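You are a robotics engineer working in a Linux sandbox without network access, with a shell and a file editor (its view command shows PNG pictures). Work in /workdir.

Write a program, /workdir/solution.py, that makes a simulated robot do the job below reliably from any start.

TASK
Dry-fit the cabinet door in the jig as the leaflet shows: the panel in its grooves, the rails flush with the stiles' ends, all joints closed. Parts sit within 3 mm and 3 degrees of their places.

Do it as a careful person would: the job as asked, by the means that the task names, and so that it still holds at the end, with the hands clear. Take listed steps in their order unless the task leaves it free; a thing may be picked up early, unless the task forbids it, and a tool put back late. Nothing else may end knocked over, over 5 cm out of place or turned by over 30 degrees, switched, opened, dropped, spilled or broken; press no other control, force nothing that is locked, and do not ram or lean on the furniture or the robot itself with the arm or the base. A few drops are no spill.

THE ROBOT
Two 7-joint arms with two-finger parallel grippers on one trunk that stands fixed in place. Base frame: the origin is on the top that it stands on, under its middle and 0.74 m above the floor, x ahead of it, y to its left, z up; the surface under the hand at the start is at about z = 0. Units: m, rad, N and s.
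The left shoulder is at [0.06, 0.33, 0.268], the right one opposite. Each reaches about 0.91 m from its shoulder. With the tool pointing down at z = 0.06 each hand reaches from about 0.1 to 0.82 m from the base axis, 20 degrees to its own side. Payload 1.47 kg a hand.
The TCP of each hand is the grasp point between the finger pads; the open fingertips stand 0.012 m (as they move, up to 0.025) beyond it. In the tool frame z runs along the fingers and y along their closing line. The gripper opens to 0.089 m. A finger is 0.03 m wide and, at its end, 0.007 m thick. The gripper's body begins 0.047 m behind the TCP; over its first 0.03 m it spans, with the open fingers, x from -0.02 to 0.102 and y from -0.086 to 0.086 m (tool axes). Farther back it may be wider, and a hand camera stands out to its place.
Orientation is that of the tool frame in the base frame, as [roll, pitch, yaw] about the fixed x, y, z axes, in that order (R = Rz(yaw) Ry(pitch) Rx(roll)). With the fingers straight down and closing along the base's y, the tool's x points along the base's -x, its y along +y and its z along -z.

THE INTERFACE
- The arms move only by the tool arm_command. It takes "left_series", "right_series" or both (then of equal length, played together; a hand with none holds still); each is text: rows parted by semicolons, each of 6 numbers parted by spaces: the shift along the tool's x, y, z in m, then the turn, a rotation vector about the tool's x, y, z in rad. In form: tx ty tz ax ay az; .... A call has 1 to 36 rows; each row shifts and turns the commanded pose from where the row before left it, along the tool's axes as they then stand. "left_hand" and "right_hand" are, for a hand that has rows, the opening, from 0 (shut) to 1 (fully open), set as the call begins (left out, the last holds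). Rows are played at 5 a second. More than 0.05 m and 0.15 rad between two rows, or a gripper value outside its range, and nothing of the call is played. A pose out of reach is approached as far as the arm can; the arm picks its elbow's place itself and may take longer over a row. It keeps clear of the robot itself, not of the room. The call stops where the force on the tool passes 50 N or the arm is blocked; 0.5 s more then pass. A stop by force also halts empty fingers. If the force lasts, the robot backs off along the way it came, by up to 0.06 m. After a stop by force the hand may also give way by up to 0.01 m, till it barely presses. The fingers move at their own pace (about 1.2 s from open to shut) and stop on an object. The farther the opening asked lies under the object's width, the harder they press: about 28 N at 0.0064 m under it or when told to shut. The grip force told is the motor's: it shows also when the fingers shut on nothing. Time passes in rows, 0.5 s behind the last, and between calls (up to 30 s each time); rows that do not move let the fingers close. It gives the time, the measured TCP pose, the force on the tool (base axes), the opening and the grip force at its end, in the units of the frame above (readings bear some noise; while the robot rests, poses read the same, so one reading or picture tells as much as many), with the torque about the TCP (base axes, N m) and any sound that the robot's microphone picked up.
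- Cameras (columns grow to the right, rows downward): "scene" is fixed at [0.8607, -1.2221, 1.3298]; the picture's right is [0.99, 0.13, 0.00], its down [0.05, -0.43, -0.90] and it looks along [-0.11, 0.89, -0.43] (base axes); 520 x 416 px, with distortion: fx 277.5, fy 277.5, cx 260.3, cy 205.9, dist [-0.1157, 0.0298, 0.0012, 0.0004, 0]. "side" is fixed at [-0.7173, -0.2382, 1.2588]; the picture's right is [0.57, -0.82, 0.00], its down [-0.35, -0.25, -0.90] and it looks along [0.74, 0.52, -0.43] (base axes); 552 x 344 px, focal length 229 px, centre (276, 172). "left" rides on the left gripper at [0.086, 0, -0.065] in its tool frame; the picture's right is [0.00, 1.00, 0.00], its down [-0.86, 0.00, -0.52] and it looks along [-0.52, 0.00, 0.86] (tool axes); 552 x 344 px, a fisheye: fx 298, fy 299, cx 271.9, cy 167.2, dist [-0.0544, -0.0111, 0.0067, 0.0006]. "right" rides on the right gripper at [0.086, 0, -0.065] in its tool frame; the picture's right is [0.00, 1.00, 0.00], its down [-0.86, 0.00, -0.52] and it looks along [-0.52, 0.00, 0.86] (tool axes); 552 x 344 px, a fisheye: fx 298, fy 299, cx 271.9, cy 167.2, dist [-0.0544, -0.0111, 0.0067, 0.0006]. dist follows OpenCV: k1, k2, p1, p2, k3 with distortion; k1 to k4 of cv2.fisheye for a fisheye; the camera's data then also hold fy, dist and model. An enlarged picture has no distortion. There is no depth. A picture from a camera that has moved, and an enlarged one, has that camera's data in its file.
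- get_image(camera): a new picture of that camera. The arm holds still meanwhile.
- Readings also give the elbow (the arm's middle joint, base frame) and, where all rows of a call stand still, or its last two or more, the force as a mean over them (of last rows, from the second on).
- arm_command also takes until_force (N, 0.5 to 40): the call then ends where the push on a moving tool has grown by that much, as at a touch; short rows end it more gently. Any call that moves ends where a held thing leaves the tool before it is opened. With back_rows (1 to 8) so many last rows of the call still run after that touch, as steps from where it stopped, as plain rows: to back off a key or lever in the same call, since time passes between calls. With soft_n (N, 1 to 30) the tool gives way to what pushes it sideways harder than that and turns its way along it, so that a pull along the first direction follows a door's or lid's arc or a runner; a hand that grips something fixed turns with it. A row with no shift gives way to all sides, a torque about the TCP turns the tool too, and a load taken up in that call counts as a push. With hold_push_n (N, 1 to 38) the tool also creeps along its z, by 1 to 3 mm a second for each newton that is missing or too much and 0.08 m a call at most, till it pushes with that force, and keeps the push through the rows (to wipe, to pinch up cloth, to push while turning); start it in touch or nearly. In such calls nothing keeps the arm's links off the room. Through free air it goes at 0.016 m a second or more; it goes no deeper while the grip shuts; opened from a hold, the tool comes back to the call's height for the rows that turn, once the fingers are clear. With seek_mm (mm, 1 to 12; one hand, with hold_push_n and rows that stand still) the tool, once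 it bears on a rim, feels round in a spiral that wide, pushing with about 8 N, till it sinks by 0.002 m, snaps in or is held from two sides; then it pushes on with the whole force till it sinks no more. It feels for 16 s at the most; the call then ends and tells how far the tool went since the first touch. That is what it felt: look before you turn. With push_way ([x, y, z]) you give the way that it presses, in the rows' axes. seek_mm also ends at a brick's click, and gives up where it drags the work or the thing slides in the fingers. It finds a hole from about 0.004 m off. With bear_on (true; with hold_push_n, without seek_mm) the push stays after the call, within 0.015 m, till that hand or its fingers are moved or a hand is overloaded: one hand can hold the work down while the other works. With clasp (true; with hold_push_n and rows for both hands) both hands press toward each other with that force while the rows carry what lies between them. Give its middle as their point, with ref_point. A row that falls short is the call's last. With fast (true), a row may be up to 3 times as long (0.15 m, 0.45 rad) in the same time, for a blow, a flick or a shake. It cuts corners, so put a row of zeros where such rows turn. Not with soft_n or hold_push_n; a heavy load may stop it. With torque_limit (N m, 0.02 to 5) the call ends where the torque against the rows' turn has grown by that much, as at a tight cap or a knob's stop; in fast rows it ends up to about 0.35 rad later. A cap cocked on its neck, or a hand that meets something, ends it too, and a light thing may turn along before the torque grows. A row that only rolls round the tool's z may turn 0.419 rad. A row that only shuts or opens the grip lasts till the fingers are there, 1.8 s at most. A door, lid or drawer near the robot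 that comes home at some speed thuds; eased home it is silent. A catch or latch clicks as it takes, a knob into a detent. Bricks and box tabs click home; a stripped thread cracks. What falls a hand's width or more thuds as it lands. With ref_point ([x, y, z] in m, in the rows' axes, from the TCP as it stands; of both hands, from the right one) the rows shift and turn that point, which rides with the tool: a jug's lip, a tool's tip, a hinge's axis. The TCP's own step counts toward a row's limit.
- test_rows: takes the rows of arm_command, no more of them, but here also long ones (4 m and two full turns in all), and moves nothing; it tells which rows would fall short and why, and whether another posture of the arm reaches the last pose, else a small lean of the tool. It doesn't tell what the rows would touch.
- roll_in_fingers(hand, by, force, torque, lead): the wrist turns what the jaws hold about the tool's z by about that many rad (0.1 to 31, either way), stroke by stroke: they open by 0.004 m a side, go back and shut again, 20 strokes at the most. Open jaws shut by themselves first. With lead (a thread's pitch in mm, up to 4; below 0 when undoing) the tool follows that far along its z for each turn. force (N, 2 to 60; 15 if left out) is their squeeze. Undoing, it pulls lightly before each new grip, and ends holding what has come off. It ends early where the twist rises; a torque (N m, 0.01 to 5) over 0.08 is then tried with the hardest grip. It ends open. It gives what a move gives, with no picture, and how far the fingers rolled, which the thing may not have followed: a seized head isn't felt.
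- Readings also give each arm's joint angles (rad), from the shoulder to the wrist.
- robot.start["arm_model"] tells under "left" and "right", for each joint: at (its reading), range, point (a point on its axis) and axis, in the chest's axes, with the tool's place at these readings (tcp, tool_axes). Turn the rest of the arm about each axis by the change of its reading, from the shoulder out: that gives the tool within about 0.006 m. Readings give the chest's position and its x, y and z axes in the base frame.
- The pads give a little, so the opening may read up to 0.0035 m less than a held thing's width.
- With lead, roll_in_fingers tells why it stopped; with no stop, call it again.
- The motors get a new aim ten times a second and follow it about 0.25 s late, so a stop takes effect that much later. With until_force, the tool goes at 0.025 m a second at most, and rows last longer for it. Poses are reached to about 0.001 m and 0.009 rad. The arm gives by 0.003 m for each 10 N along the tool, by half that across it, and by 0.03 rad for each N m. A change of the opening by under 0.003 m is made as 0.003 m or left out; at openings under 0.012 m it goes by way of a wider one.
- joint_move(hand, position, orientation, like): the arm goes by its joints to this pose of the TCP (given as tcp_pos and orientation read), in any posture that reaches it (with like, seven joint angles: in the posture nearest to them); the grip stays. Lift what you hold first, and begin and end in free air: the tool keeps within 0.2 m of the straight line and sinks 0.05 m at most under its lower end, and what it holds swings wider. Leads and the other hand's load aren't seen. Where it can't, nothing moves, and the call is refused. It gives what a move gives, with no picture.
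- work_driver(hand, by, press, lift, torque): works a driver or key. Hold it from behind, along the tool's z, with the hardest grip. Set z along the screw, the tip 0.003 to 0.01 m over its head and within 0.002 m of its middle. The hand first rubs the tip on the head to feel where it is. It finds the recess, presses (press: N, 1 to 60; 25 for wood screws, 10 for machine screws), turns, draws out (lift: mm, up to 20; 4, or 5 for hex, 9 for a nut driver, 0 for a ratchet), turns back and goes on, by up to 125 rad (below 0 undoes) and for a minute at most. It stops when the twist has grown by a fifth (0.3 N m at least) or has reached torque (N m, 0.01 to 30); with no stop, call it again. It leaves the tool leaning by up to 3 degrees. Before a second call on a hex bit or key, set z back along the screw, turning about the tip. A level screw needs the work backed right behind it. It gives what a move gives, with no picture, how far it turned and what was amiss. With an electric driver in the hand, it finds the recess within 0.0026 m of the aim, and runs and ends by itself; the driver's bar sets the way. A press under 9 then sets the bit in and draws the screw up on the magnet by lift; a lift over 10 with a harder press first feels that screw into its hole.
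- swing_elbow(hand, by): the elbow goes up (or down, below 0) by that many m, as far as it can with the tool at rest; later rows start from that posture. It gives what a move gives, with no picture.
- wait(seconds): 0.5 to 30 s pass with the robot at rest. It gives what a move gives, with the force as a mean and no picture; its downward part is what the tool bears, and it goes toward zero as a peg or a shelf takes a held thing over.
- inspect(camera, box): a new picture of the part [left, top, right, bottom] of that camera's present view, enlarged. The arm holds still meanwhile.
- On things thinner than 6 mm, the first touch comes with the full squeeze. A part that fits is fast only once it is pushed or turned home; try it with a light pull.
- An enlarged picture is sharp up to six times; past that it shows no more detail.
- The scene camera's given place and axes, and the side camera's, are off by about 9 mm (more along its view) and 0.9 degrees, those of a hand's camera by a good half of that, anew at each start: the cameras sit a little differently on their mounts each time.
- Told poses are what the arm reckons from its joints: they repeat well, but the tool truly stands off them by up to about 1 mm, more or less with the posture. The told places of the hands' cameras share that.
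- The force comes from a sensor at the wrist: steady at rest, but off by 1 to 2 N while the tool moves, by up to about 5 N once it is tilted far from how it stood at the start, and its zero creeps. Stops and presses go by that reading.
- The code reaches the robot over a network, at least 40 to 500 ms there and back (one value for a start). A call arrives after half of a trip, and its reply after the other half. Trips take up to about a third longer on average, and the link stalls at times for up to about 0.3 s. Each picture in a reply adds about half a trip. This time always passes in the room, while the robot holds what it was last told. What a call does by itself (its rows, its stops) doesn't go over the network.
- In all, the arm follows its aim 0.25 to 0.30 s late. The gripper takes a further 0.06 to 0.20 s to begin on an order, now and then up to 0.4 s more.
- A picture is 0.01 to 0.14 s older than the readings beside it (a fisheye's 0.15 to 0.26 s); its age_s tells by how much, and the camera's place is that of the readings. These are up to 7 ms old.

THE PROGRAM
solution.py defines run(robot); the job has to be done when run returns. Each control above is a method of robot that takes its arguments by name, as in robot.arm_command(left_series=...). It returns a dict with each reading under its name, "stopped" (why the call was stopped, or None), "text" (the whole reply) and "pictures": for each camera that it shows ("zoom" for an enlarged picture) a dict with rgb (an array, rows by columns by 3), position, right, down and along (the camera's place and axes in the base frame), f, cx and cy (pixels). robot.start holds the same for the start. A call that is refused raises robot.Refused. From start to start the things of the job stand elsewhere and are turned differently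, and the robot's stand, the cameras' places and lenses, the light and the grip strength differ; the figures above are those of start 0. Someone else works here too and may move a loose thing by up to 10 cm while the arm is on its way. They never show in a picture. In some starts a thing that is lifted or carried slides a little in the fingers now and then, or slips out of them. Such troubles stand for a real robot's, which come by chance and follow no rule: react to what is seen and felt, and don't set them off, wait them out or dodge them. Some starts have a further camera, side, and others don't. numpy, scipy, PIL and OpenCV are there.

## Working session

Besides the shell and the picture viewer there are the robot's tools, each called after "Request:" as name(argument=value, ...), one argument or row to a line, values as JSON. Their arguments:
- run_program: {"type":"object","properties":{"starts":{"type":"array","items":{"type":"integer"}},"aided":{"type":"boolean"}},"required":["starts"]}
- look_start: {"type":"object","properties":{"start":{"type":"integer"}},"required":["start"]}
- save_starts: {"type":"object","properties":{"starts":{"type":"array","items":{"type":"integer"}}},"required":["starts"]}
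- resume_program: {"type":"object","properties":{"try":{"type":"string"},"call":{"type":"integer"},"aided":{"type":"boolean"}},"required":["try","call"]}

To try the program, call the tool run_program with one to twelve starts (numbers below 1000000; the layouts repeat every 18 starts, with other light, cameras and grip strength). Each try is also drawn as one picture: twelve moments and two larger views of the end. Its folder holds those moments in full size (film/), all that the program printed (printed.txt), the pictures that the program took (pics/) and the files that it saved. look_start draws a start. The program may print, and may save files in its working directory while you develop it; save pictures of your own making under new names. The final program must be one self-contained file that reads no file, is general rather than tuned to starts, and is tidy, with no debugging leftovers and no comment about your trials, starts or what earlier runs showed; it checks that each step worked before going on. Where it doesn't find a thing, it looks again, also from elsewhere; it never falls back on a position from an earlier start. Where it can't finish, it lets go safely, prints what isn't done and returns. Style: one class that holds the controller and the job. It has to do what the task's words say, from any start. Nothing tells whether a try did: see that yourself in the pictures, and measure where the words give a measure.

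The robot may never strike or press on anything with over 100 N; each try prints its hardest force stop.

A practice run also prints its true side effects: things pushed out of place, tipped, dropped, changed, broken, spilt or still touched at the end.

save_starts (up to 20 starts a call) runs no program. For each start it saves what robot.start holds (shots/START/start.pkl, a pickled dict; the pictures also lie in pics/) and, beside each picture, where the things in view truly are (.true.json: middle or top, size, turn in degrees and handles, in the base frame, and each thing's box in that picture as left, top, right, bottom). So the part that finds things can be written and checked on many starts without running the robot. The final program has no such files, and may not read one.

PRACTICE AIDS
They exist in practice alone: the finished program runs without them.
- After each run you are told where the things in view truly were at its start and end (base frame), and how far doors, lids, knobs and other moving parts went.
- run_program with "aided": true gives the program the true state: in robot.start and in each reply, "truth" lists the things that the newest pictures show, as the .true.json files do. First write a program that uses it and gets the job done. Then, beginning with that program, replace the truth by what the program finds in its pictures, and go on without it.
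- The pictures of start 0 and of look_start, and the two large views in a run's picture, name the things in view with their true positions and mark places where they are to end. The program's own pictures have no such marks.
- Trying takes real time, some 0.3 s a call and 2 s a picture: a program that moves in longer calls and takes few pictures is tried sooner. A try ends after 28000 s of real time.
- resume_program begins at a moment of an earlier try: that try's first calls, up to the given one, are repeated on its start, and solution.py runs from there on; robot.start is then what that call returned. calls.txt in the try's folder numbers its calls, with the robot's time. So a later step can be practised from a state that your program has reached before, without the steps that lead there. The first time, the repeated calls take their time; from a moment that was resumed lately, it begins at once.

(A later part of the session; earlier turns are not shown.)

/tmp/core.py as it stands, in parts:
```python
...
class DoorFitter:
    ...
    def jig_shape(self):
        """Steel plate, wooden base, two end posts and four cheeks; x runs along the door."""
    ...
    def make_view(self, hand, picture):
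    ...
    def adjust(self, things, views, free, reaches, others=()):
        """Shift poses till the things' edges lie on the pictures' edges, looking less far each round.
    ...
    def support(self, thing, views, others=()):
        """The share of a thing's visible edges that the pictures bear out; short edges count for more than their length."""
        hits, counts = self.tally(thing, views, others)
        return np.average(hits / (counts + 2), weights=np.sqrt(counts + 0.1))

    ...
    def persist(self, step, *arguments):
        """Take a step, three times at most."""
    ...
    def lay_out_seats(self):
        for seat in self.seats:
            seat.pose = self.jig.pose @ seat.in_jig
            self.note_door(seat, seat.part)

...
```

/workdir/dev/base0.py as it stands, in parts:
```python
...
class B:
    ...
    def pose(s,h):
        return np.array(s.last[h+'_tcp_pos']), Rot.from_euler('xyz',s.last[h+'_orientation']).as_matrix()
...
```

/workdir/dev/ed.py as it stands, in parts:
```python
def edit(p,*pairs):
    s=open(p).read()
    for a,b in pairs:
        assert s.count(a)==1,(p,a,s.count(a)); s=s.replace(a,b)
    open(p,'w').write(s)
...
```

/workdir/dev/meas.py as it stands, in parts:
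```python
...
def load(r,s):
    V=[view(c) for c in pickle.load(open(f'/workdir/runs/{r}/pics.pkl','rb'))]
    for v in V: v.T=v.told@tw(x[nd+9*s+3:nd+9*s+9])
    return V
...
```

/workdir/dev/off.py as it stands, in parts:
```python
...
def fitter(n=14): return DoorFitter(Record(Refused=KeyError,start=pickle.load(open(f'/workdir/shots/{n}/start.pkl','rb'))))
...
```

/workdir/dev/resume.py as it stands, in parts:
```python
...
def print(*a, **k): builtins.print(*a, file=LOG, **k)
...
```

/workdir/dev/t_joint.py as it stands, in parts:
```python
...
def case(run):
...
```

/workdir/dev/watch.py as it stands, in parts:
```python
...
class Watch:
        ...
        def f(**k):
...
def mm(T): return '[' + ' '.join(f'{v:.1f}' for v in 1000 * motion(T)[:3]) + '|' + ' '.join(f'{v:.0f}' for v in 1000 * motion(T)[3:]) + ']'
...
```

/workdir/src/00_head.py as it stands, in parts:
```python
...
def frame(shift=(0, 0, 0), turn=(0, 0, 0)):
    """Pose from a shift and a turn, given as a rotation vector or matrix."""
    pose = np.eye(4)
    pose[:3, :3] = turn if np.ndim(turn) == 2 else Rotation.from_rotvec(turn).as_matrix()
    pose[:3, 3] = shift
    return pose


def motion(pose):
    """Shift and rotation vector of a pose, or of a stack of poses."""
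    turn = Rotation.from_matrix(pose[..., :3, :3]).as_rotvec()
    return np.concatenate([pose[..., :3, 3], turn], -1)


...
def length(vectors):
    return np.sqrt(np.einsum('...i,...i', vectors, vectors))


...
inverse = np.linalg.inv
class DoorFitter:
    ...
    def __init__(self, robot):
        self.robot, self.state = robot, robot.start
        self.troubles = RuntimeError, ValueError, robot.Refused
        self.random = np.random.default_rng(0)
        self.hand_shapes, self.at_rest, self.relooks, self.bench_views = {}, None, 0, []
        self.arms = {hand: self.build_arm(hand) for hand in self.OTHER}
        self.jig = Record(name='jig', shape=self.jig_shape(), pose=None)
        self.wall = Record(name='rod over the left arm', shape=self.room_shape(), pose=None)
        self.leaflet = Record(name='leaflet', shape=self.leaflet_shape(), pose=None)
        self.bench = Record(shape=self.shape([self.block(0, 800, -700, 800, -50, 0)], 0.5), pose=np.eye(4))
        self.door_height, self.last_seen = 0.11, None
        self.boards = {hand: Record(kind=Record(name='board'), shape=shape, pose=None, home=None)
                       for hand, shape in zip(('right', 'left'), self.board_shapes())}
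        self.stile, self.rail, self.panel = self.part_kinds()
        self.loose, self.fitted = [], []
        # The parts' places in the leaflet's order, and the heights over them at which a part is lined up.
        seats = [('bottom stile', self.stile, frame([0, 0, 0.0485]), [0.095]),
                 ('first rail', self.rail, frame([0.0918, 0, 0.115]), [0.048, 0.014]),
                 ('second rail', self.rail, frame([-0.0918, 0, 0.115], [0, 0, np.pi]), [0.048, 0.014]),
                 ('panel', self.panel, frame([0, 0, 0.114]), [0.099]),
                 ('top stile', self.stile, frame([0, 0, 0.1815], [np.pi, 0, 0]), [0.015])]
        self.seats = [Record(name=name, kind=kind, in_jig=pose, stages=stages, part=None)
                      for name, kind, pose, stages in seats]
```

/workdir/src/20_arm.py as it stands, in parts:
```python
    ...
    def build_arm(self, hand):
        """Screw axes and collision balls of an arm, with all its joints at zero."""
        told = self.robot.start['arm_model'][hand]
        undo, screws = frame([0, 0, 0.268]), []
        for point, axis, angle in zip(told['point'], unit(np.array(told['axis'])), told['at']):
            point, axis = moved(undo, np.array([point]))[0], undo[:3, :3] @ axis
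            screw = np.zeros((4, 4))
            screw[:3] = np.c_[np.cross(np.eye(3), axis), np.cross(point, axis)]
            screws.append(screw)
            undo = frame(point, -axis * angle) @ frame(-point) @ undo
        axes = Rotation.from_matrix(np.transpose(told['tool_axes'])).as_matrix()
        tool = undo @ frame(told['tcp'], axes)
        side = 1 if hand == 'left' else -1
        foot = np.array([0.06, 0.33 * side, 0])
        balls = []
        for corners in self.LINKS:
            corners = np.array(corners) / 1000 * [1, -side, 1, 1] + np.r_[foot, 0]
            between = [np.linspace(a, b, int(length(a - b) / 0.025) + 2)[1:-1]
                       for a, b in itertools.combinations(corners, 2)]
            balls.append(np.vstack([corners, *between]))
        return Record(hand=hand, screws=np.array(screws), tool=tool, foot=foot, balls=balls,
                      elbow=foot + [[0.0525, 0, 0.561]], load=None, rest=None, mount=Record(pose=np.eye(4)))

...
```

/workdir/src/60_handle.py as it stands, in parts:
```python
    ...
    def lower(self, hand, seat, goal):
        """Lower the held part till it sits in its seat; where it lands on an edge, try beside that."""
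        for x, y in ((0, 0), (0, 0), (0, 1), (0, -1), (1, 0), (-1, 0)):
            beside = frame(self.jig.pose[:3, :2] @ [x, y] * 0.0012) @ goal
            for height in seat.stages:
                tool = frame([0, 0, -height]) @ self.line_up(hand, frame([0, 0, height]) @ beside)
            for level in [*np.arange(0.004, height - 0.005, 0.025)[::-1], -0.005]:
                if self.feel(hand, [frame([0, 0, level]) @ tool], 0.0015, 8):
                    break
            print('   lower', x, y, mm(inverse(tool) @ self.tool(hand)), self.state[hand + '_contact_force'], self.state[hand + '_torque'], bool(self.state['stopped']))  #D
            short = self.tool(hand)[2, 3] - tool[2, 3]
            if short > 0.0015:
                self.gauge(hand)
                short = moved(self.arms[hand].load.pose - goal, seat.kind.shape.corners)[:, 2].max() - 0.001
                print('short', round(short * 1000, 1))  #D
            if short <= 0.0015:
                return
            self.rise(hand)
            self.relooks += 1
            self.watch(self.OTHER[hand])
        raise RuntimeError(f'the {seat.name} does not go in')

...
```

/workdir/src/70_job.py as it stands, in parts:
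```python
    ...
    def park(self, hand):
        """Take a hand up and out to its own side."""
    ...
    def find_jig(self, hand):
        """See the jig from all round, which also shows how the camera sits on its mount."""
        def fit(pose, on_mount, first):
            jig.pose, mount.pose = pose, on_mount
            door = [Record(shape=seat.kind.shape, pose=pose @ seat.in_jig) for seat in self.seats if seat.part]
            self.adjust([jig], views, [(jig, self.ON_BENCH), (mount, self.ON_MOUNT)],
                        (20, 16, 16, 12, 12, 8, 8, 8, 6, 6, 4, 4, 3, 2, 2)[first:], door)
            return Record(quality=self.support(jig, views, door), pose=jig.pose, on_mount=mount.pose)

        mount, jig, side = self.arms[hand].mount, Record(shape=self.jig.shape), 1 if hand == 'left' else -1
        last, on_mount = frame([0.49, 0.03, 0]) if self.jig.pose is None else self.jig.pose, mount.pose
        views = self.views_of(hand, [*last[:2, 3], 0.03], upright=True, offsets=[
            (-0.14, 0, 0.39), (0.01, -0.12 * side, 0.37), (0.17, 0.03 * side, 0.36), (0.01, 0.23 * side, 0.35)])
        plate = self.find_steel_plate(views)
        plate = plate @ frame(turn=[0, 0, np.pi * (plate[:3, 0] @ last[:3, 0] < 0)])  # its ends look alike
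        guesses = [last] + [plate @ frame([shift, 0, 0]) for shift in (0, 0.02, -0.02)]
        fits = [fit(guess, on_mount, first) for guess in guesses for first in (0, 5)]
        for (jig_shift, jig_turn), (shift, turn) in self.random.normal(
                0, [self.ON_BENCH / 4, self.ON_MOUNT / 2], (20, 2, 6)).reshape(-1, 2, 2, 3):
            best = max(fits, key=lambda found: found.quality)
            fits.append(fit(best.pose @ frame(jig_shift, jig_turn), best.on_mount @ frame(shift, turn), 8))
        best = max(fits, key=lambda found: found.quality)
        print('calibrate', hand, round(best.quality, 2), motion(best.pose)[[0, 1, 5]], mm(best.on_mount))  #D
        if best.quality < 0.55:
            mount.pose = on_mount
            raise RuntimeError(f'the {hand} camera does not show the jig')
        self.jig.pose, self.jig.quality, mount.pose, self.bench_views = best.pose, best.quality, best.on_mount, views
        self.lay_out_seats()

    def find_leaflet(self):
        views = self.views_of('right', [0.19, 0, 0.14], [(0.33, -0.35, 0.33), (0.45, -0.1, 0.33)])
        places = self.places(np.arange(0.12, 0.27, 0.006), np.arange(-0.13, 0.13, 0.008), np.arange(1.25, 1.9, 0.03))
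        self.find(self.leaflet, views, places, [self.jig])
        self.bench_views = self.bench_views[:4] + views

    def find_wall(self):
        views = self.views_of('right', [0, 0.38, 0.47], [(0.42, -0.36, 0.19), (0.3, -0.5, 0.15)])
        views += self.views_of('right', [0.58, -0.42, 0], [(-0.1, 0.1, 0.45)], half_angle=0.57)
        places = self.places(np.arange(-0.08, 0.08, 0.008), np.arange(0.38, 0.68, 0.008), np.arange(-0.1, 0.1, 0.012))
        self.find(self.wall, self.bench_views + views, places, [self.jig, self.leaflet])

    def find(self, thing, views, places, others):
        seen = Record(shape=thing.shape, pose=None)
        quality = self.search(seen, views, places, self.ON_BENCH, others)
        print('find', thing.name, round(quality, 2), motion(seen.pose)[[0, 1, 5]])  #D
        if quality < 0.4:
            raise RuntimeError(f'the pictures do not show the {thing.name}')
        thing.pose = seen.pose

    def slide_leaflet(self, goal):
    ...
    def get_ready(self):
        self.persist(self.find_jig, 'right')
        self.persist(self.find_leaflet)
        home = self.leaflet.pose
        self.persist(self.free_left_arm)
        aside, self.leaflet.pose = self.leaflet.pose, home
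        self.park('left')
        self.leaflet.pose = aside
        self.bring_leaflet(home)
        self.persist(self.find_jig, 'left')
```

```bash
cd /workdir && grep -n "mount=" src/20_arm.py && cat > /tmp/e.py <<'E'
from ed import edit
edit('src/70_job.py',
 ('''        """See the jig from all round, which also shows how the camera sits on its mount."""''',
  '''        """See the jig from all round, which at first also shows how the camera sits on its mount."""'''),
 ("[(jig, self.ON_BENCH), (mount, self.ON_MOUNT)]","[(jig, self.ON_BENCH), (mount, mount.leeway)]"),
 ("[self.ON_BENCH / 4, self.ON_MOUNT / 2]","[self.ON_BENCH / 4, mount.leeway / 2]"),
 ("""best.quality, best.on_mount, views
        self.lay_out_seats()
""","""best.quality, best.on_mount, views
        self.jig.sightings[hand] = Record(pose=best.pose, views=views)
        self.lay_out_seats()

    def calibrate(self):
        \"\"\"Fit both cameras to the one jig, as one alone can hardly tell its roll on the mount from a turn of the jig.\"\"\"
        for hand in ('left', 'right', 'left'):
            self.park(self.OTHER[hand])
            self.find_jig(hand)
            first, second = self.jig.sightings.values()
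            shift, turn = motion(inverse(first.pose) @ second.pose).reshape(2, 3)
            if length(shift) < 0.005 and length(turn) < 0.06:
                break
        else:
            raise RuntimeError('the jig does not stay in its place')
        views, mounts = first.views + second.views, [arm.mount for arm in self.arms.values()]
        self.adjust([self.jig], views, [(self.jig, self.ON_BENCH), *((mount, mount.leeway) for mount in mounts),
                                        *((view, 0.3 * self.IN_VIEW) for view in views)], (8, 6, 6, 4, 4, 3, 3, 2, 2, 2))
        print('joint', round(self.support(self.jig, views), 2), motion(self.jig.pose)[[0, 1, 5]], shift, turn)  #D
        for mount in mounts:
            mount.leeway = np.zeros(6)
        self.lay_out_seats()
"""),
 ("        self.persist(self.find_jig, 'left')\n","        self.persist(self.calibrate)\n"))
edit('src/00_head.py',("shape=self.jig_shape(), pose=None)","shape=self.jig_shape(), pose=None, sightings={})"))
edit('src/20_arm.py',("mount=Record(pose=np.eye(4))","mount=Record(pose=np.eye(4), leeway=self.ON_MOUNT)"))
edit('src/60_handle.py',
 ("""where it lands on an edge, try beside that.\"\"\"
        for x, y in ((0, 0), (0, 0), (0, 1), (0, -1), (1, 0), (-1, 0)):
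            beside = frame(self.jig.pose[:3, :2] @ [x, y] * 0.0012) @ goal
""","""where it lands on an edge, try a little beside that, or turned.\"\"\"
        for x, y, yaw in ((0, 0, 0), (0, 0, 0), (0, 0, 1), (0, 0, -1), (0, 1, 0), (0, -1, 0), (1, 0, 0), (-1, 0, 0)):
            beside = frame(self.jig.pose[:3, :2] @ [x, y] * 0.0012) @ goal @ frame(turn=[0, 0, 0.012 * yaw])
"""),
 ("print('   lower', x, y, mm","print('   lower', x, y, yaw, mm"))
E
dev/py /tmp/e.py && cat > dev/t_cal.py <<'E'
from t_joint import *
core.mm=mm
for run in sys.argv[1:]:
    g,R,L,O,door=case(run); Rc,Lc,_,_=pickle.load(open(f'/tmp/joint_{run}.pkl','rb')); f=fitter(); log=[]
    core.print=lambda *a,**k: log.append(a)
    def views_of(hand,*a,**k):
        out=[]
        for c in (Rc if hand=='right' else Lc): f.state=c['state']; out.append(f.make_view(hand,c))
        return out
    f.views_of=views_of; f.park=lambda h:None
    f.find_jig('right'); f.calibrate(); J=f.jig.pose; f.jig.pose=frame([.03,-.02,0])@J; f.find_jig('right')
    print(run[-3:],[(a[1],float(a[2])) for a in log if a[0]=='calibrate'],log[2][1],(1000*log[2][2]).round(),'shift',round(1000*length(log[2][3]),1),'turn',round(1000*log[2][4][2]),'refind',mm(inverse(J)@f.jig.pose),flush=True)
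E
A=$(cd runs; ls -d 050_* 047_* 049_*| awk 'NR%2'); B=$(cd runs; ls -d 050_* 047_* 049_* | awk 'NR%2==0'); (timeout 560 dev/py dev/t_cal.py $A > /tmp/ja.txt 2>&1 & sleep 2; timeout 560 dev/py dev/t_cal.py $B > /tmp/jb.txt 2>&1; wait); cat /tmp/ja.txt /tmp/jb.txt | sort | tr -d "()',"
```

```text
38:                      elbow=foot + [[0.0525, 0, 0.561]], load=None, rest=None, mount=Record(pose=np.eye(4)))
324 [right 0.82 left 0.82 right 0.82] 0.83 [ 466.   20. 1360.] shift 0.5 turn 9 refind [0.1 -0.3 0.0|-0 -0 -0]
325 [right 0.84 left 0.84 right 0.84] 0.85 [528. 128. -29.] shift 0.6 turn -10 refind [-0.0 0.1 0.0|0 -0 0]
326 [right 0.83 left 0.81 right 0.83] 0.83 [ 503.   16. -298.] shift 0.3 turn -4 refind [0.2 0.1 0.0|-0 0 -0]
327 [right 0.83 left 0.83 right 0.83] 0.83 [ 524.   10. -595.] shift 0.5 turn 10 refind [-0.2 0.2 0.0|-0 -0 0]
328 [right 0.82 left 0.85 right 0.82] 0.84 [ 504.   39. 1553.] shift 1.2 turn 16 refind [-0.1 -0.5 -0.0|0 -0 -0]
329 [right 0.83 left 0.82 right 0.83] 0.83 [449.  20. 439.] shift 0.2 turn -1 refind [0.1 -0.0 0.0|-0 -0 -0]
330 [right 0.76 left 0.85 right 0.76] 0.81 [ 447.   35. -653.] shift 1.2 turn 12 refind [0.0 0.4 0.0|-0 0 -0]
331 [right 0.83 left 0.82 right 0.82] 0.83 [ 477.  -63. -133.] shift 2.9 turn 7 refind [0.5 1.3 0.0|0 0 -1]
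332 [right 0.78 left 0.77 right 0.78] 0.79 [ 500.    9. -934.] shift 0.9 turn 11 refind [-0.1 0.5 0.0|-0 0 -0]
333 [right 0.8 left 0.81 right 0.79] 0.81 [ 479.  121. -141.] shift 1.1 turn -10 refind [0.1 0.5 0.0|-0 -0 0]
334 [right 0.84 left 0.76 right 0.84] 0.81 [  551.    30. -1128.] shift 0.8 turn 23 refind [0.1 0.0 0.0|0 -0 0]
335 [right 0.81 left 0.77 right 0.81] 0.8 [  548.    66. -1107.] shift 1.3 turn -10 refind [-0.0 0.5 0.0|0 0 0]
336 [right 0.78 left 0.84 right 0.78] 0.81 [526. -17. -60.] shift 0.9 turn -8 refind [-0.4 -0.2 -0.0|-0 -0 0]
337 [right 0.82 left 0.81 right 0.82] 0.82 [515. -63. -35.] shift 0.9 turn -25 refind [-0.2 -0.4 -0.0|-0 0 0]
338 [right 0.84 left 0.78 right 0.84] 0.82 [  455.    30. -1102.] shift 0.3 turn 16 refind [-0.0 -0.0 -0.0|0 0 0]
339 [right 0.81 left 0.78 right 0.81] 0.81 [526.  55. 994.] shift 1.1 turn 12 refind [0.5 -0.1 0.0|0 -0 -0]
340 [right 0.77 left 0.82 right 0.77] 0.8 [  454.    62. -1537.] shift 1.3 turn -7 refind [0.2 -0.3 -0.0|0 -0 -0]
341 [right 0.83 left 0.84 right 0.82] 0.83 [475.  -7. 190.] shift 1.5 turn 10 refind [0.7 0.2 0.0|-0 -0 -0]
342 [right 0.8 left 0.77 right 0.8] 0.79 [ 467.   20. 1355.] shift 1.4 turn 29 refind [0.1 0.3 0.0|0 -0 0]
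343 [right 0.82 left 0.8 right 0.82] 0.82 [529. 127. -26.] shift 1.1 turn 10 refind [0.1 -0.1 -0.0|0 -0 0]
344 [right 0.81 left 0.77 right 0.81] 0.8 [ 502.   16. -301.] shift 0.4 turn 2 refind [-0.0 -0.0 0.0|-0 0 -0]
345 [right 0.81 left 0.79 right 0.81] 0.8 [ 524.    9. -578.] shift 1.6 turn -4 refind [0.5 -0.4 -0.0|-0 -0 -0]
346 [right 0.82 left 0.78 right 0.81] 0.81 [ 502.   40. 1558.] shift 3.0 turn 13 refind [-1.4 0.2 -0.0|-0 0 -0]
347 [right 0.81 left 0.81 right 0.81] 0.82 [450.  19. 443.] shift 0.4 turn -9 refind [-0.2 -0.0 0.0|-0 -0 0]
348 [right 0.81 left 0.76 right 0.81] 0.8 [ 446.   36. -664.] shift 1.1 turn 12 refind [0.2 -0.5 0.0|-0 0 -0]
349 [right 0.79 left 0.82 right 0.79] 0.81 [ 477.  -62. -129.] shift 1.0 turn 15 refind [0.2 -0.5 -0.0|0 0 -0]
350 [right 0.78 left 0.79 right 0.78] 0.8 [ 499.   10. -935.] shift 0.6 turn 7 refind [0.0 -0.2 0.0|0 0 0]
351 [right 0.83 left 0.82 right 0.83] 0.83 [ 478.  122. -149.] shift 1.4 turn 5 refind [-0.4 0.2 0.0|-0 -0 -0]
```

```bash
cd /workdir && ls backup && cat dev/final && cat dev/build
```

```text
solution_034.py
solution_044.py
src_031
src_032
src_033
src_034
src_039
src_040
src_041
src_042
src_043
src_044
src_047
src_049
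src_050
#!/bin/sh
cd /workdir && { cat src/*.py | grep -v '#D$'; printf '\n\ndef run(robot):\n    DoorFitter(robot).run()\n'; } > solution.py && python3 -m py_compile solution.py
#!/bin/sh
cd /workdir && cat src/*.py dev/watch.py dev/${1:-main}.py > solution.py && python3 -m py_compile solution.py
```

```bash
cd /workdir && ls backup && ls runs | tail -3 && wc -l src/*.py && diff -r src backup/src_050 | head -200
```

```text
solution_034.py
solution_044.py
src_031
src_032
src_033
src_034
src_039
src_040
src_041
src_042
src_043
src_044
src_047
src_049
src_050
050_start349
050_start350
050_start351
    82 src/00_head.py
   133 src/10_shape.py
   407 src/20_arm.py
    49 src/30_look.py
   199 src/40_fit.py
   193 src/45_find.py
   126 src/50_grasp.py
   677 src/60_handle.py
   167 src/70_job.py
    93 src/80_run.py
  2126 total
diff -r src/00_head.py backup/src_050/00_head.py
65c65
<         self.jig = Record(name='jig', shape=self.jig_shape(), pose=None, sightings={})
---
>         self.jig = Record(name='jig', shape=self.jig_shape(), pose=None)
diff -r src/20_arm.py backup/src_050/20_arm.py
38c38
<                       elbow=foot + [[0.0525, 0, 0.561]], load=None, rest=None, mount=Record(pose=np.eye(4), leeway=self.ON_MOUNT))
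---
>                       elbow=foot + [[0.0525, 0, 0.561]], load=None, rest=None, mount=Record(pose=np.eye(4)))
diff -r src/60_handle.py backup/src_050/60_handle.py
593,595c593,595
<         """Lower the held part till it sits in its seat; where it lands on an edge, try a little beside that, or turned."""
<         for x, y, yaw in ((0, 0, 0), (0, 0, 0), (0, 0, 1), (0, 0, -1), (0, 1, 0), (0, -1, 0), (1, 0, 0), (-1, 0, 0)):
<             beside = frame(self.jig.pose[:3, :2] @ [x, y] * 0.0012) @ goal @ frame(turn=[0, 0, 0.012 * yaw])
---
>         """Lower the held part till it sits in its seat; where it lands on an edge, try beside that."""
>         for x, y in ((0, 0), (0, 0), (0, 1), (0, -1), (1, 0), (-1, 0)):
>             beside = frame(self.jig.pose[:3, :2] @ [x, y] * 0.0012) @ goal
601c601
<             print('   lower', x, y, yaw, mm(inverse(tool) @ self.tool(hand)), self.state[hand + '_contact_force'], self.state[hand + '_torque'], bool(self.state['stopped']))  #D
---
>             print('   lower', x, y, mm(inverse(tool) @ self.tool(hand)), self.state[hand + '_contact_force'], self.state[hand + '_torque'], bool(self.state['stopped']))  #D
diff -r src/70_job.py backup/src_050/70_job.py
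18c18
<         """See the jig from all round, which at first also shows how the camera sits on its mount."""
---
>         """See the jig from all round, which also shows how the camera sits on its mount."""
22c22
<             self.adjust([jig], views, [(jig, self.ON_BENCH), (mount, mount.leeway)],
---
>             self.adjust([jig], views, [(jig, self.ON_BENCH), (mount, self.ON_MOUNT)],
35c35
<                 0, [self.ON_BENCH / 4, mount.leeway / 2], (20, 2, 6)).reshape(-1, 2, 2, 3):
---
>                 0, [self.ON_BENCH / 4, self.ON_MOUNT / 2], (20, 2, 6)).reshape(-1, 2, 2, 3):
44,63d43
<         self.jig.sightings[hand] = Record(pose=best.pose, views=views)
<         self.lay_out_seats()
< 
<     def calibrate(self):
<         """Fit both cameras to the one jig, as one alone can hardly tell its roll on the mount from a turn of the jig."""
<         for hand in ('left', 'right', 'left'):
<             self.park(self.OTHER[hand])
<             self.find_jig(hand)
<             first, second = self.jig.sightings.values()
<             shift, turn = motion(inverse(first.pose) @ second.pose).reshape(2, 3)
<             if length(shift) < 0.005 and length(turn) < 0.06:
<                 break
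<         else:
<             raise RuntimeError('the jig does not stay in its place')
<         views, mounts = first.views + second.views, [arm.mount for arm in self.arms.values()]
<         self.adjust([self.jig], views, [(self.jig, self.ON_BENCH), *((mount, mount.leeway) for mount in mounts),
<                                         *((view, 0.3 * self.IN_VIEW) for view in views)], (8, 6, 6, 4, 4, 3, 3, 2, 2, 2))
<         print('joint', round(self.support(self.jig, views), 2), motion(self.jig.pose)[[0, 1, 5]], shift, turn)  #D
<         for mount in mounts:
<             mount.leeway = np.zeros(6)
167c147
<         self.persist(self.calibrate)
---
>         self.persist(self.find_jig, 'left')
```

```bash
cd /workdir && cp -r src backup/src_051 && dev/final && wc solution.py && awk 'length>124' solution.py | wc -l && grep -n '#D\|print(' solution.py; sed -n 1,330p solution.py
```

```text
  2096  14227 122119 solution.py
1
2015:                print(f'Setback: {trouble}.')
2068:                print(f'Setback: {trouble}.')
2085:            print('The door is dry-fitted.')
2088:            print(f'Giving up: {trouble}. Not done: {", ".join([*missing, "the last check of the door"])}.')
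2092:            print(f'Not tidied up: {trouble}.')
"""Dry-fit a cabinet door upright in its jig: bottom stile, two rails, panel, top stile.

Poses are 4 x 4 matrices in the base frame. Lengths are in m; shapes are drawn up in mm.
"""
import itertools
from functools import partial
from types import SimpleNamespace as Record

import cv2
import numpy as np
from scipy.spatial import ConvexHull
from scipy.spatial.distance import cdist
from scipy.spatial.transform import Rotation


def frame(shift=(0, 0, 0), turn=(0, 0, 0)):
    """Pose from a shift and a turn, given as a rotation vector or matrix."""
    pose = np.eye(4)
    pose[:3, :3] = turn if np.ndim(turn) == 2 else Rotation.from_rotvec(turn).as_matrix()
    pose[:3, 3] = shift
    return pose


def motion(pose):
    """Shift and rotation vector of a pose, or of a stack of poses."""
    turn = Rotation.from_matrix(pose[..., :3, :3]).as_rotvec()
    return np.concatenate([pose[..., :3, 3], turn], -1)


def moved(pose, points):
    """Points carried by a pose, or by each of a stack of poses."""
    return points @ np.swapaxes(pose[..., :3, :3], -1, -2) + pose[..., None, :3, 3]


def length(vectors):
    return np.sqrt(np.einsum('...i,...i', vectors, vectors))


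def unit(vectors):
    return vectors / (length(vectors)[..., None] + 1e-12)


inverse = np.linalg.inv


class DoorFitter:
    OTHER = {'left': 'right', 'right': 'left'}
    DOWN = np.diag([-1.0, 1, -1])
    SHEET = frame([0, -0.0965, 0.007], [-np.pi / 6, 0, 0])
    SPAN = 0.094  # the panel, from one long edge to the other
    # How far a fit may shift and turn a thing, a camera on its mount, or the camera for one view.
    ON_BENCH = np.array([0.01, 0.01, 0, 0, 0, 0.05])
    LOOSE = np.array([0.005, 0.005, 0.005, 0.1, 0.1, 0.1])
    AT_HAND = np.array([0.001, 0.001, 0.001, 0.001, 0.001, 0.001])
    IN_GRIP = np.array([0.004, 0.0005, 0.004, 0.004, 0.08, 0.004])
    ON_MOUNT = np.array([0.006, 0.006, 0.012, 0.012, 0.012, 0.012])
    IN_VIEW = np.array([0.0015, 0.0015, 0.0015, 0.005, 0.005, 0.005])

    def __init__(self, robot):
        self.robot, self.state = robot, robot.start
        self.troubles = RuntimeError, ValueError, robot.Refused
        self.random = np.random.default_rng(0)
        self.hand_shapes, self.at_rest, self.relooks, self.bench_views = {}, None, 0, []
        self.arms = {hand: self.build_arm(hand) for hand in self.OTHER}
        self.jig = Record(name='jig', shape=self.jig_shape(), pose=None, sightings={})
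        self.wall = Record(name='rod over the left arm', shape=self.room_shape(), pose=None)
        self.leaflet = Record(name='leaflet', shape=self.leaflet_shape(), pose=None)
        self.bench = Record(shape=self.shape([self.block(0, 800, -700, 800, -50, 0)], 0.5), pose=np.eye(4))
        self.door_height, self.last_seen = 0.11, None
        self.boards = {hand: Record(kind=Record(name='board'), shape=shape, pose=None, home=None)
                       for hand, shape in zip(('right', 'left'), self.board_shapes())}
        self.stile, self.rail, self.panel = self.part_kinds()
        self.loose, self.fitted = [], []
        # The parts' places in the leaflet's order, and the heights over them at which a part is lined up.
        seats = [('bottom stile', self.stile, frame([0, 0, 0.0485]), [0.095]),
                 ('first rail', self.rail, frame([0.0918, 0, 0.115]), [0.048, 0.014]),
                 ('second rail', self.rail, frame([-0.0918, 0, 0.115], [0, 0, np.pi]), [0.048, 0.014]),
                 ('panel', self.panel, frame([0, 0, 0.114]), [0.099]),
                 ('top stile', self.stile, frame([0, 0, 0.1815], [np.pi, 0, 0]), [0.015])]
        self.seats = [Record(name=name, kind=kind, in_jig=pose, stages=stages, part=None)
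                      for name, kind, pose, stages in seats]

    # ------------------------------------------------------------------ shapes

    @staticmethod
    def prism(outline, axis, low, high):
        """The two end faces of a convex outline drawn out along an axis."""
        return np.array([np.insert(np.array(outline, float), axis, end, axis=1) for end in (low, high)]) / 1000

    def block(self, x0, x1, y0, y1, z0, z1):
        return self.prism([(x0, y0), (x1, y0), (x1, y1), (x0, y1)], 2, z0, z1)

    def shape(self, prisms, step=0.004):
        """A solid of prisms: its faces' planes and points along its sharp edges, with their directions."""
        planes = [np.unique(ConvexHull(p.reshape(-1, 3)).equations.round(7), axis=0) for p in prisms]
        points, ways = [], []
        for ends in prisms:
            for a, b in [*zip(*ends), *zip(ends.reshape(-1, 3), np.roll(ends, 1, 1).reshape(-1, 3))]:
                count = max(1, round(length(b - a) / step))
                points += list(np.linspace(a, b, 2 * count + 1)[1::2])
                ways += [unit(b - a)] * count
        shape = Record(planes=planes, corners=np.vstack([p.reshape(-1, 3) for p in prisms]))
        points, ways = np.array(points), np.array(ways)
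        across = unit(np.cross(ways, [0.53, 0.61, 0.59]))
        angles = np.linspace(0, 2 * np.pi, 72, endpoint=False)[:, None, None]
        ring = points + 2e-4 * (np.cos(angles) * across + np.sin(angles) * np.cross(ways, across))
        filled = (self.depth(shape, ring) < 1e-6).mean(0)
        sharp = (np.abs(filled - 0.5) > 0.03) & (filled < 0.97)
        shape.points, shape.ways = points[sharp], ways[sharp]
        shape.low, shape.high = shape.corners.min(0), shape.corners.max(0)
        return shape

    @staticmethod
    def depth(shape, points):
        """How far points lie outside a shape, at least; negative inside."""
        flat = points.reshape(-1, 3).T
        return np.min([(p[:, :3] @ flat + p[:, 3:]).max(0) for p in shape.planes], 0).reshape(points.shape[:-1])

    @staticmethod
    def hidden(thing, eye, points):
        """Which points the thing hides from the eye."""
        local = moved(inverse(thing.pose), np.vstack([eye, points]))
        hidden = np.zeros(len(points), bool)
        for planes in thing.shape.planes:
            rate = planes[:, :3] @ (local[1:] - local[0]).T + 1e-12
            cut = -(planes[:, :3] @ local[0] + planes[:, 3] + 2e-4)[:, None] / rate
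            hidden |= np.where(rate < 0, cut, 0).max(0) < np.where(rate > 0, cut, 1).min(0)
        return hidden

    def jig_shape(self):
        """Steel plate, wooden base, two end posts and four cheeks; x runs along the door."""
        prisms = [self.block(-145, 145, -70, 70, 0, 8), self.block(-145, 145, -50, 50, 8, 20)]
        for a in (1, -1):
            post = np.array([(121, 20), (145, 20), (145, 110), (125, 110), (121, 102)])
            cheek = np.array([(10, 20), (40, 20), (40, 50), (13, 50), (10, 45.7)])
            prisms.append(self.prism(post * [a, 1], 1, -19, 19))
            prisms += [self.prism(cheek * [b, 1], 0, 50 * a, 110 * a) for b in (1, -1)]
        return self.shape(prisms, 0.006)

    def board_shapes(self):
        """The two boards on which the parts were laid out; their slots run along x."""
        signs = (1, -1)
        cleats = [self.block(70 * a, 110 * a, y * b, (y + 9) * b, 9, 21)
                  for a in signs for b in signs for y in (14.5, 46.5)]
        strips = [self.block(-90, 90, y * b, (y + 11.5) * b, 9, 23) for b in signs for y in (29.5, 49)]
        return (self.shape([self.block(-130, 130, -75, 75, 0, 9), *cleats], 0.006),
                self.shape([self.block(-95, 95, -85, 85, 0, 9), *strips], 0.006))

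    def part_kinds(self):
        """The door's parts about their middles, standing as in the jig. A stile's groove is up, a rail's toward -x."""
        tenons = [(3.1, 45), (1.8, 47.3), (-1.8, 47.3), (-3.1, 45), (-3.1, -45), (-1.8, -47.3), (1.8, -47.3), (3.1, -45)]
        stile = [self.block(-120, 120, -9.5, 9.5, -28.5, 18.5)]
        rail = [self.block(-18.5, 28.5, -9.5, 9.5, -38, 38), self.prism(tenons, 0, -18.5, 28.5)]
        for b in (1, -1):
            stile.append(self.block(-120, 120, 3.55 * b, 9.5 * b, 18.5, 28.5))
            rail.append(self.block(-28.5, -18.5, 3.55 * b, 9.5 * b, -38, 38))
        panel = [self.block(-71.7, 71.7, -2.7, 2.7, -46.7, 46.7)]
        same, about_x, about_y, about_z = [frame(turn=turn) for turn in np.pi * np.eye(4, 3, -1)]
        by_a_tenon = [frame([0, 0, z]) @ turn for z in (0, 0.01, -0.01) for turn in (same, about_z)]
        by_a_lip = [frame([0, 0, z]) @ turn for z in (0, 0.007, -0.007) for turn in (same, about_x)]
        stile_groove = [(x, 0, 28.5) for x in range(-110, 111, 10)]
        rail_groove = [(-28.5, 0, z) for z in range(-33, 34, 3)]
        return (self.kind('stile', stile, (240, 19, 57), [same, about_z], by_a_lip, stile_groove),
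                self.kind('rail', rail, (57, 19, 76), [same, about_x], by_a_tenon, rail_groove),
                self.kind('panel', panel, (144, 6, 94), [same, about_x, about_y, about_z], [same], []))

    def kind(self, name, prisms, size, alike, confused, groove):
        """A kind of part, with points along its groove's mouth.

        alike are the turns that leave it unchanged, confused the moves that leave it looking much the same.
        """
        shape = self.shape(prisms)
        marks = [np.linspace(-half, half, 2 * int(half / 0.016) + 3)[1::2] for half in shape.high]
        shape.filling, shape.groove = np.array(list(itertools.product(*marks))), np.reshape(groove, (-1, 3)) / 1000
        kind = Record(name=name, shape=shape, size=np.array(size) / 1000,
                      alike=np.array(alike), confused=np.array(confused))
        kind.grasps = self.grasps(kind)
        return kind

    def room_shape(self):
        """The bench top's front and right edges, and the rod with its plate on the wall stud, from the stud's foot."""
        ring = np.array([(8.6 * np.cos(a), 460 + 8.6 * np.sin(a)) for a in np.arange(16) * np.pi / 8])
        shape = self.shape([self.block(100, 702, -1080, 143, -1, 0), self.block(-25, 25, 3, 8, 420, 500),
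                            self.prism(ring[::4], 1, -375, 3), self.prism(ring, 1, -375.5, -375)], 0.012)
        real = (np.abs(shape.points[:, 0] - 0.1) > 1e-4) & (shape.points[:, 1] < 0.14)
        shape.points, shape.ways = shape.points[real], shape.ways[real]
        return shape

    def leaflet_shape(self):
        """The sheet, leaning back toward +y, with its two printed frames."""
        blocks = [self.block(-209, 209, 0, 1, 0, 299), self.block(-200, 200, -0.4, 0, 7.5, 137.5),
                  self.block(-200, 200, -0.4, 0, 138.5, 268)]
        return self.shape([moved(self.SHEET, block) for block in blocks], 0.012)

    @staticmethod
    def fingertip(opening):
        """How far the fingertips stand beyond the TCP: the fingers swing on parallel links."""
        return np.sqrt(0.055 ** 2 - (opening / 2 - 0.009) ** 2) - 0.030

    def hand_shape(self, opening):
        """Fingers, their links, the gripper's body and the camera, in the tool frame."""
        key = round(opening * 500)
        if key not in self.hand_shapes:
            tip = 1000 * self.fingertip(opening)
            finger = np.array([(0, 0), (7, 0), (33, -56), (33, -68), (0, -68)]) + [key, tip]
            prisms = [self.prism(finger * [a, 1], 0, -15.5, 15.5) for a in (1, -1)]
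            prisms += [self.block(-20, 20, -key / 2 - 64, key / 2 + 64, -90, -45),
                       self.block(-40, 40, -52, 52, -200, -77), self.block(40, 103, -20, 20, -120, -46),
                       self.block(-75, -40, -25, 25, -125, -77)]
            self.hand_shapes[key] = self.shape(prisms, 0.005)
        return self.hand_shapes[key]

    def hand(self, hand):
        return Record(shape=self.hand_shape(self.state[hand + '_grip_width']), pose=self.tool(hand))

    # ------------------------------------------------------------------ arms

    # Joint ranges that keep well off the stops and keep the hand off its own forearm.
    LOW = np.array([-2.5, -1.7, -2.5, 0.6, -2.3, 0.0, -2.75])
    HIGH = np.array([2.5, 1.7, 2.5, 2.95, 2.3, 2.55, 2.75])
    # Each link is the hull of a few balls (x, y, z, radius): right arm, all joints at zero.
    LINKS = [[(0, 78, 270, 52), (20, 75, 382, 48), (-20, 75, 382, 48), (0, 0, 385, 47)],
             [(0, 0, 440, 43), (0, 0, 498, 42), (47, 35, 564, 38), (53, -40, 560, 41)],
             [(53, -73, 560, 40), (36, -87, 607, 36), (-26, -72, 646, 39), (-25, 0, 642, 43), (-25, 0, 715, 43)],
             [(-25, 0, 745, 42), (-25, -50, 830, 32), (-25, -53, 903, 37)],
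             [(-25, 25, 903, 37), (-25, -20, 903, 37), (-101, 0, 893, 38), (-101, 0, 960, 40)],
             [(-101, 0, 1000, 40), (-101, 0, 1080, 40)]]
    # Fingers and camera as balls in the tool frame.
    HAND = [(0, 57, -60, 32), (0, -57, -60, 32), (0, 50, -20, 24), (0, -50, -20, 24), (0, 40, 5, 22),
            (0, -40, 5, 22), (0, 0, 5, 24), (88, 0, -68, 26), (60, 0, -100, 18), (-45, 0, -90, 30)]

    def build_arm(self, hand):
        """Screw axes and collision balls of an arm, with all its joints at zero."""
        told = self.robot.start['arm_model'][hand]
        undo, screws = frame([0, 0, 0.268]), []
        for point, axis, angle in zip(told['point'], unit(np.array(told['axis'])), told['at']):
            point, axis = moved(undo, np.array([point]))[0], undo[:3, :3] @ axis
            screw = np.zeros((4, 4))
            screw[:3] = np.c_[np.cross(np.eye(3), axis), np.cross(point, axis)]
            screws.append(screw)
            undo = frame(point, -axis * angle) @ frame(-point) @ undo
        axes = Rotation.from_matrix(np.transpose(told['tool_axes'])).as_matrix()
        tool = undo @ frame(told['tcp'], axes)
        side = 1 if hand == 'left' else -1
        foot = np.array([0.06, 0.33 * side, 0])
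        balls = []
        for corners in self.LINKS:
            corners = np.array(corners) / 1000 * [1, -side, 1, 1] + np.r_[foot, 0]
            between = [np.linspace(a, b, int(length(a - b) / 0.025) + 2)[1:-1]
                       for a, b in itertools.combinations(corners, 2)]
            balls.append(np.vstack([corners, *between]))
        return Record(hand=hand, screws=np.array(screws), tool=tool, foot=foot, balls=balls,
                      elbow=foot + [[0.0525, 0, 0.561]], load=None, rest=None, mount=Record(pose=np.eye(4), leeway=self.ON_MOUNT))

    def joints(self, hand):
        return np.array(self.state[hand + '_joint angles'])

    def tool(self, hand):
        turn = Rotation.from_euler('xyz', self.state[hand + '_orientation']).as_matrix()
        return frame(self.state[hand + '_tcp_pos'], turn)

    def links(self, hand, postures):
        """How each link is displaced from the zero posture: [posture, link, 4, 4]."""
        screws, angles = self.arms[hand].screws, np.atleast_2d(postures)[..., None, None]
        links = np.eye(4) + np.sin(angles) * screws + (1 - np.cos(angles)) * (screws @ screws)
        for i in range(1, 7):
            links[:, i] = links[:, i - 1] @ links[:, i]
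        return links

    def forward(self, hand, postures):
        """Tool poses and Jacobians, with turns weighted by 0.3 m."""
        arm, links = self.arms[hand], self.links(hand, postures)
        tools = links[:, 6] @ arm.tool
        axes = np.einsum('bnij,nj->bni', links[..., :3, :3], arm.screws[:, [2, 0, 1], [1, 2, 0]])
        shifts = np.einsum('bnij,nj->bni', links[..., :3, :3], arm.screws[:, :3, 3])
        shifts += np.cross(axes, tools[:, None, :3, 3] - links[..., :3, 3])
        return tools, np.concatenate([shifts, 0.3 * axes], 2).transpose(0, 2, 1)

    def elbow_height(self, hand, postures):
        return moved(self.links(hand, postures)[:, 2], self.arms[hand].elbow)[:, 0, 2]

    def swivel(self, hand, postures):
        """The joint motion that leaves the tool at rest, the elbow's rise along it, the arm's ease."""
        _, gains, ways = np.linalg.svd(self.forward(hand, postures)[1])
        way = ways[:, 6]
        rise = (self.elbow_height(hand, postures + 1e-3 * way) - self.elbow_height(hand, postures - 1e-3 * way)) / 2e-3
        return way, rise, gains[:, 5]

    def reach(self, hand, postures, tools, rounds):
        """Bring postures to tool poses by the least joint motion, as the rows do."""
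        for _ in range(rounds):
            now, jacobian = self.forward(hand, postures)
            turn = motion(tools @ inverse(now))[:, 3:]
            miss = np.c_[(tools - now)[:, :3, 3], 0.3 * turn]
            across = jacobian.transpose(0, 2, 1)
            step = (across @ np.linalg.solve(jacobian @ across + 2e-5 * np.eye(6), miss[..., None]))[..., 0]
            postures = postures + step / np.maximum(1, length(step) / 0.5)[:, None]
        return postures, length(miss)

    def predict(self, hand, posture, tools):
        """The postures that rows through these tool poses lead to; None if one is out of reach."""
        postures = [posture[None]]
        for tool in tools:
            posture, miss = self.reach(hand, postures[-1], tool, 4)
            if miss[0] > 0.002:
                return None
            postures.append(posture)
        return np.vstack(postures)

    def body(self, hand, postures):
        """The balls' middles [posture, link, ball, 3] and radii [link, ball]. The last link is the hand with its load."""
        arm, links = self.arms[hand], self.links(hand, postures)
        grip = np.array(self.HAND) / 1000
        if arm.load:
            middles = moved(arm.load.in_hand, arm.load.shape.filling)
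            grip = np.r_[grip, np.c_[middles, np.full(len(middles), 0.02)]]
        balls = np.array([np.resize(some, (max(map(len, arm.balls)), 4)) for some in [*arm.balls, grip]])
        return moved(np.concatenate([links[:, 1:], links[:, 6:] @ arm.tool], 1), balls[..., :3]), balls[..., 3]

    @staticmethod
    def box(low, high, pose=np.eye(4), rounding=0.0):
        low, high = np.array(low), np.array(high)
        return Record(into=inverse(pose @ frame((low + high) / 2)), half=(high - low) / 2, rounding=rounding)

    @staticmethod
    def distance(box, points):
        out = np.abs(points @ box.into[:3, :3].T + box.into[:3, 3]) - box.half
        deepest = np.maximum(np.maximum(out[..., 0], out[..., 1]), out[..., 2])
        return length(np.maximum(out, 0)) + np.minimum(deepest, 0) - box.rounding
```

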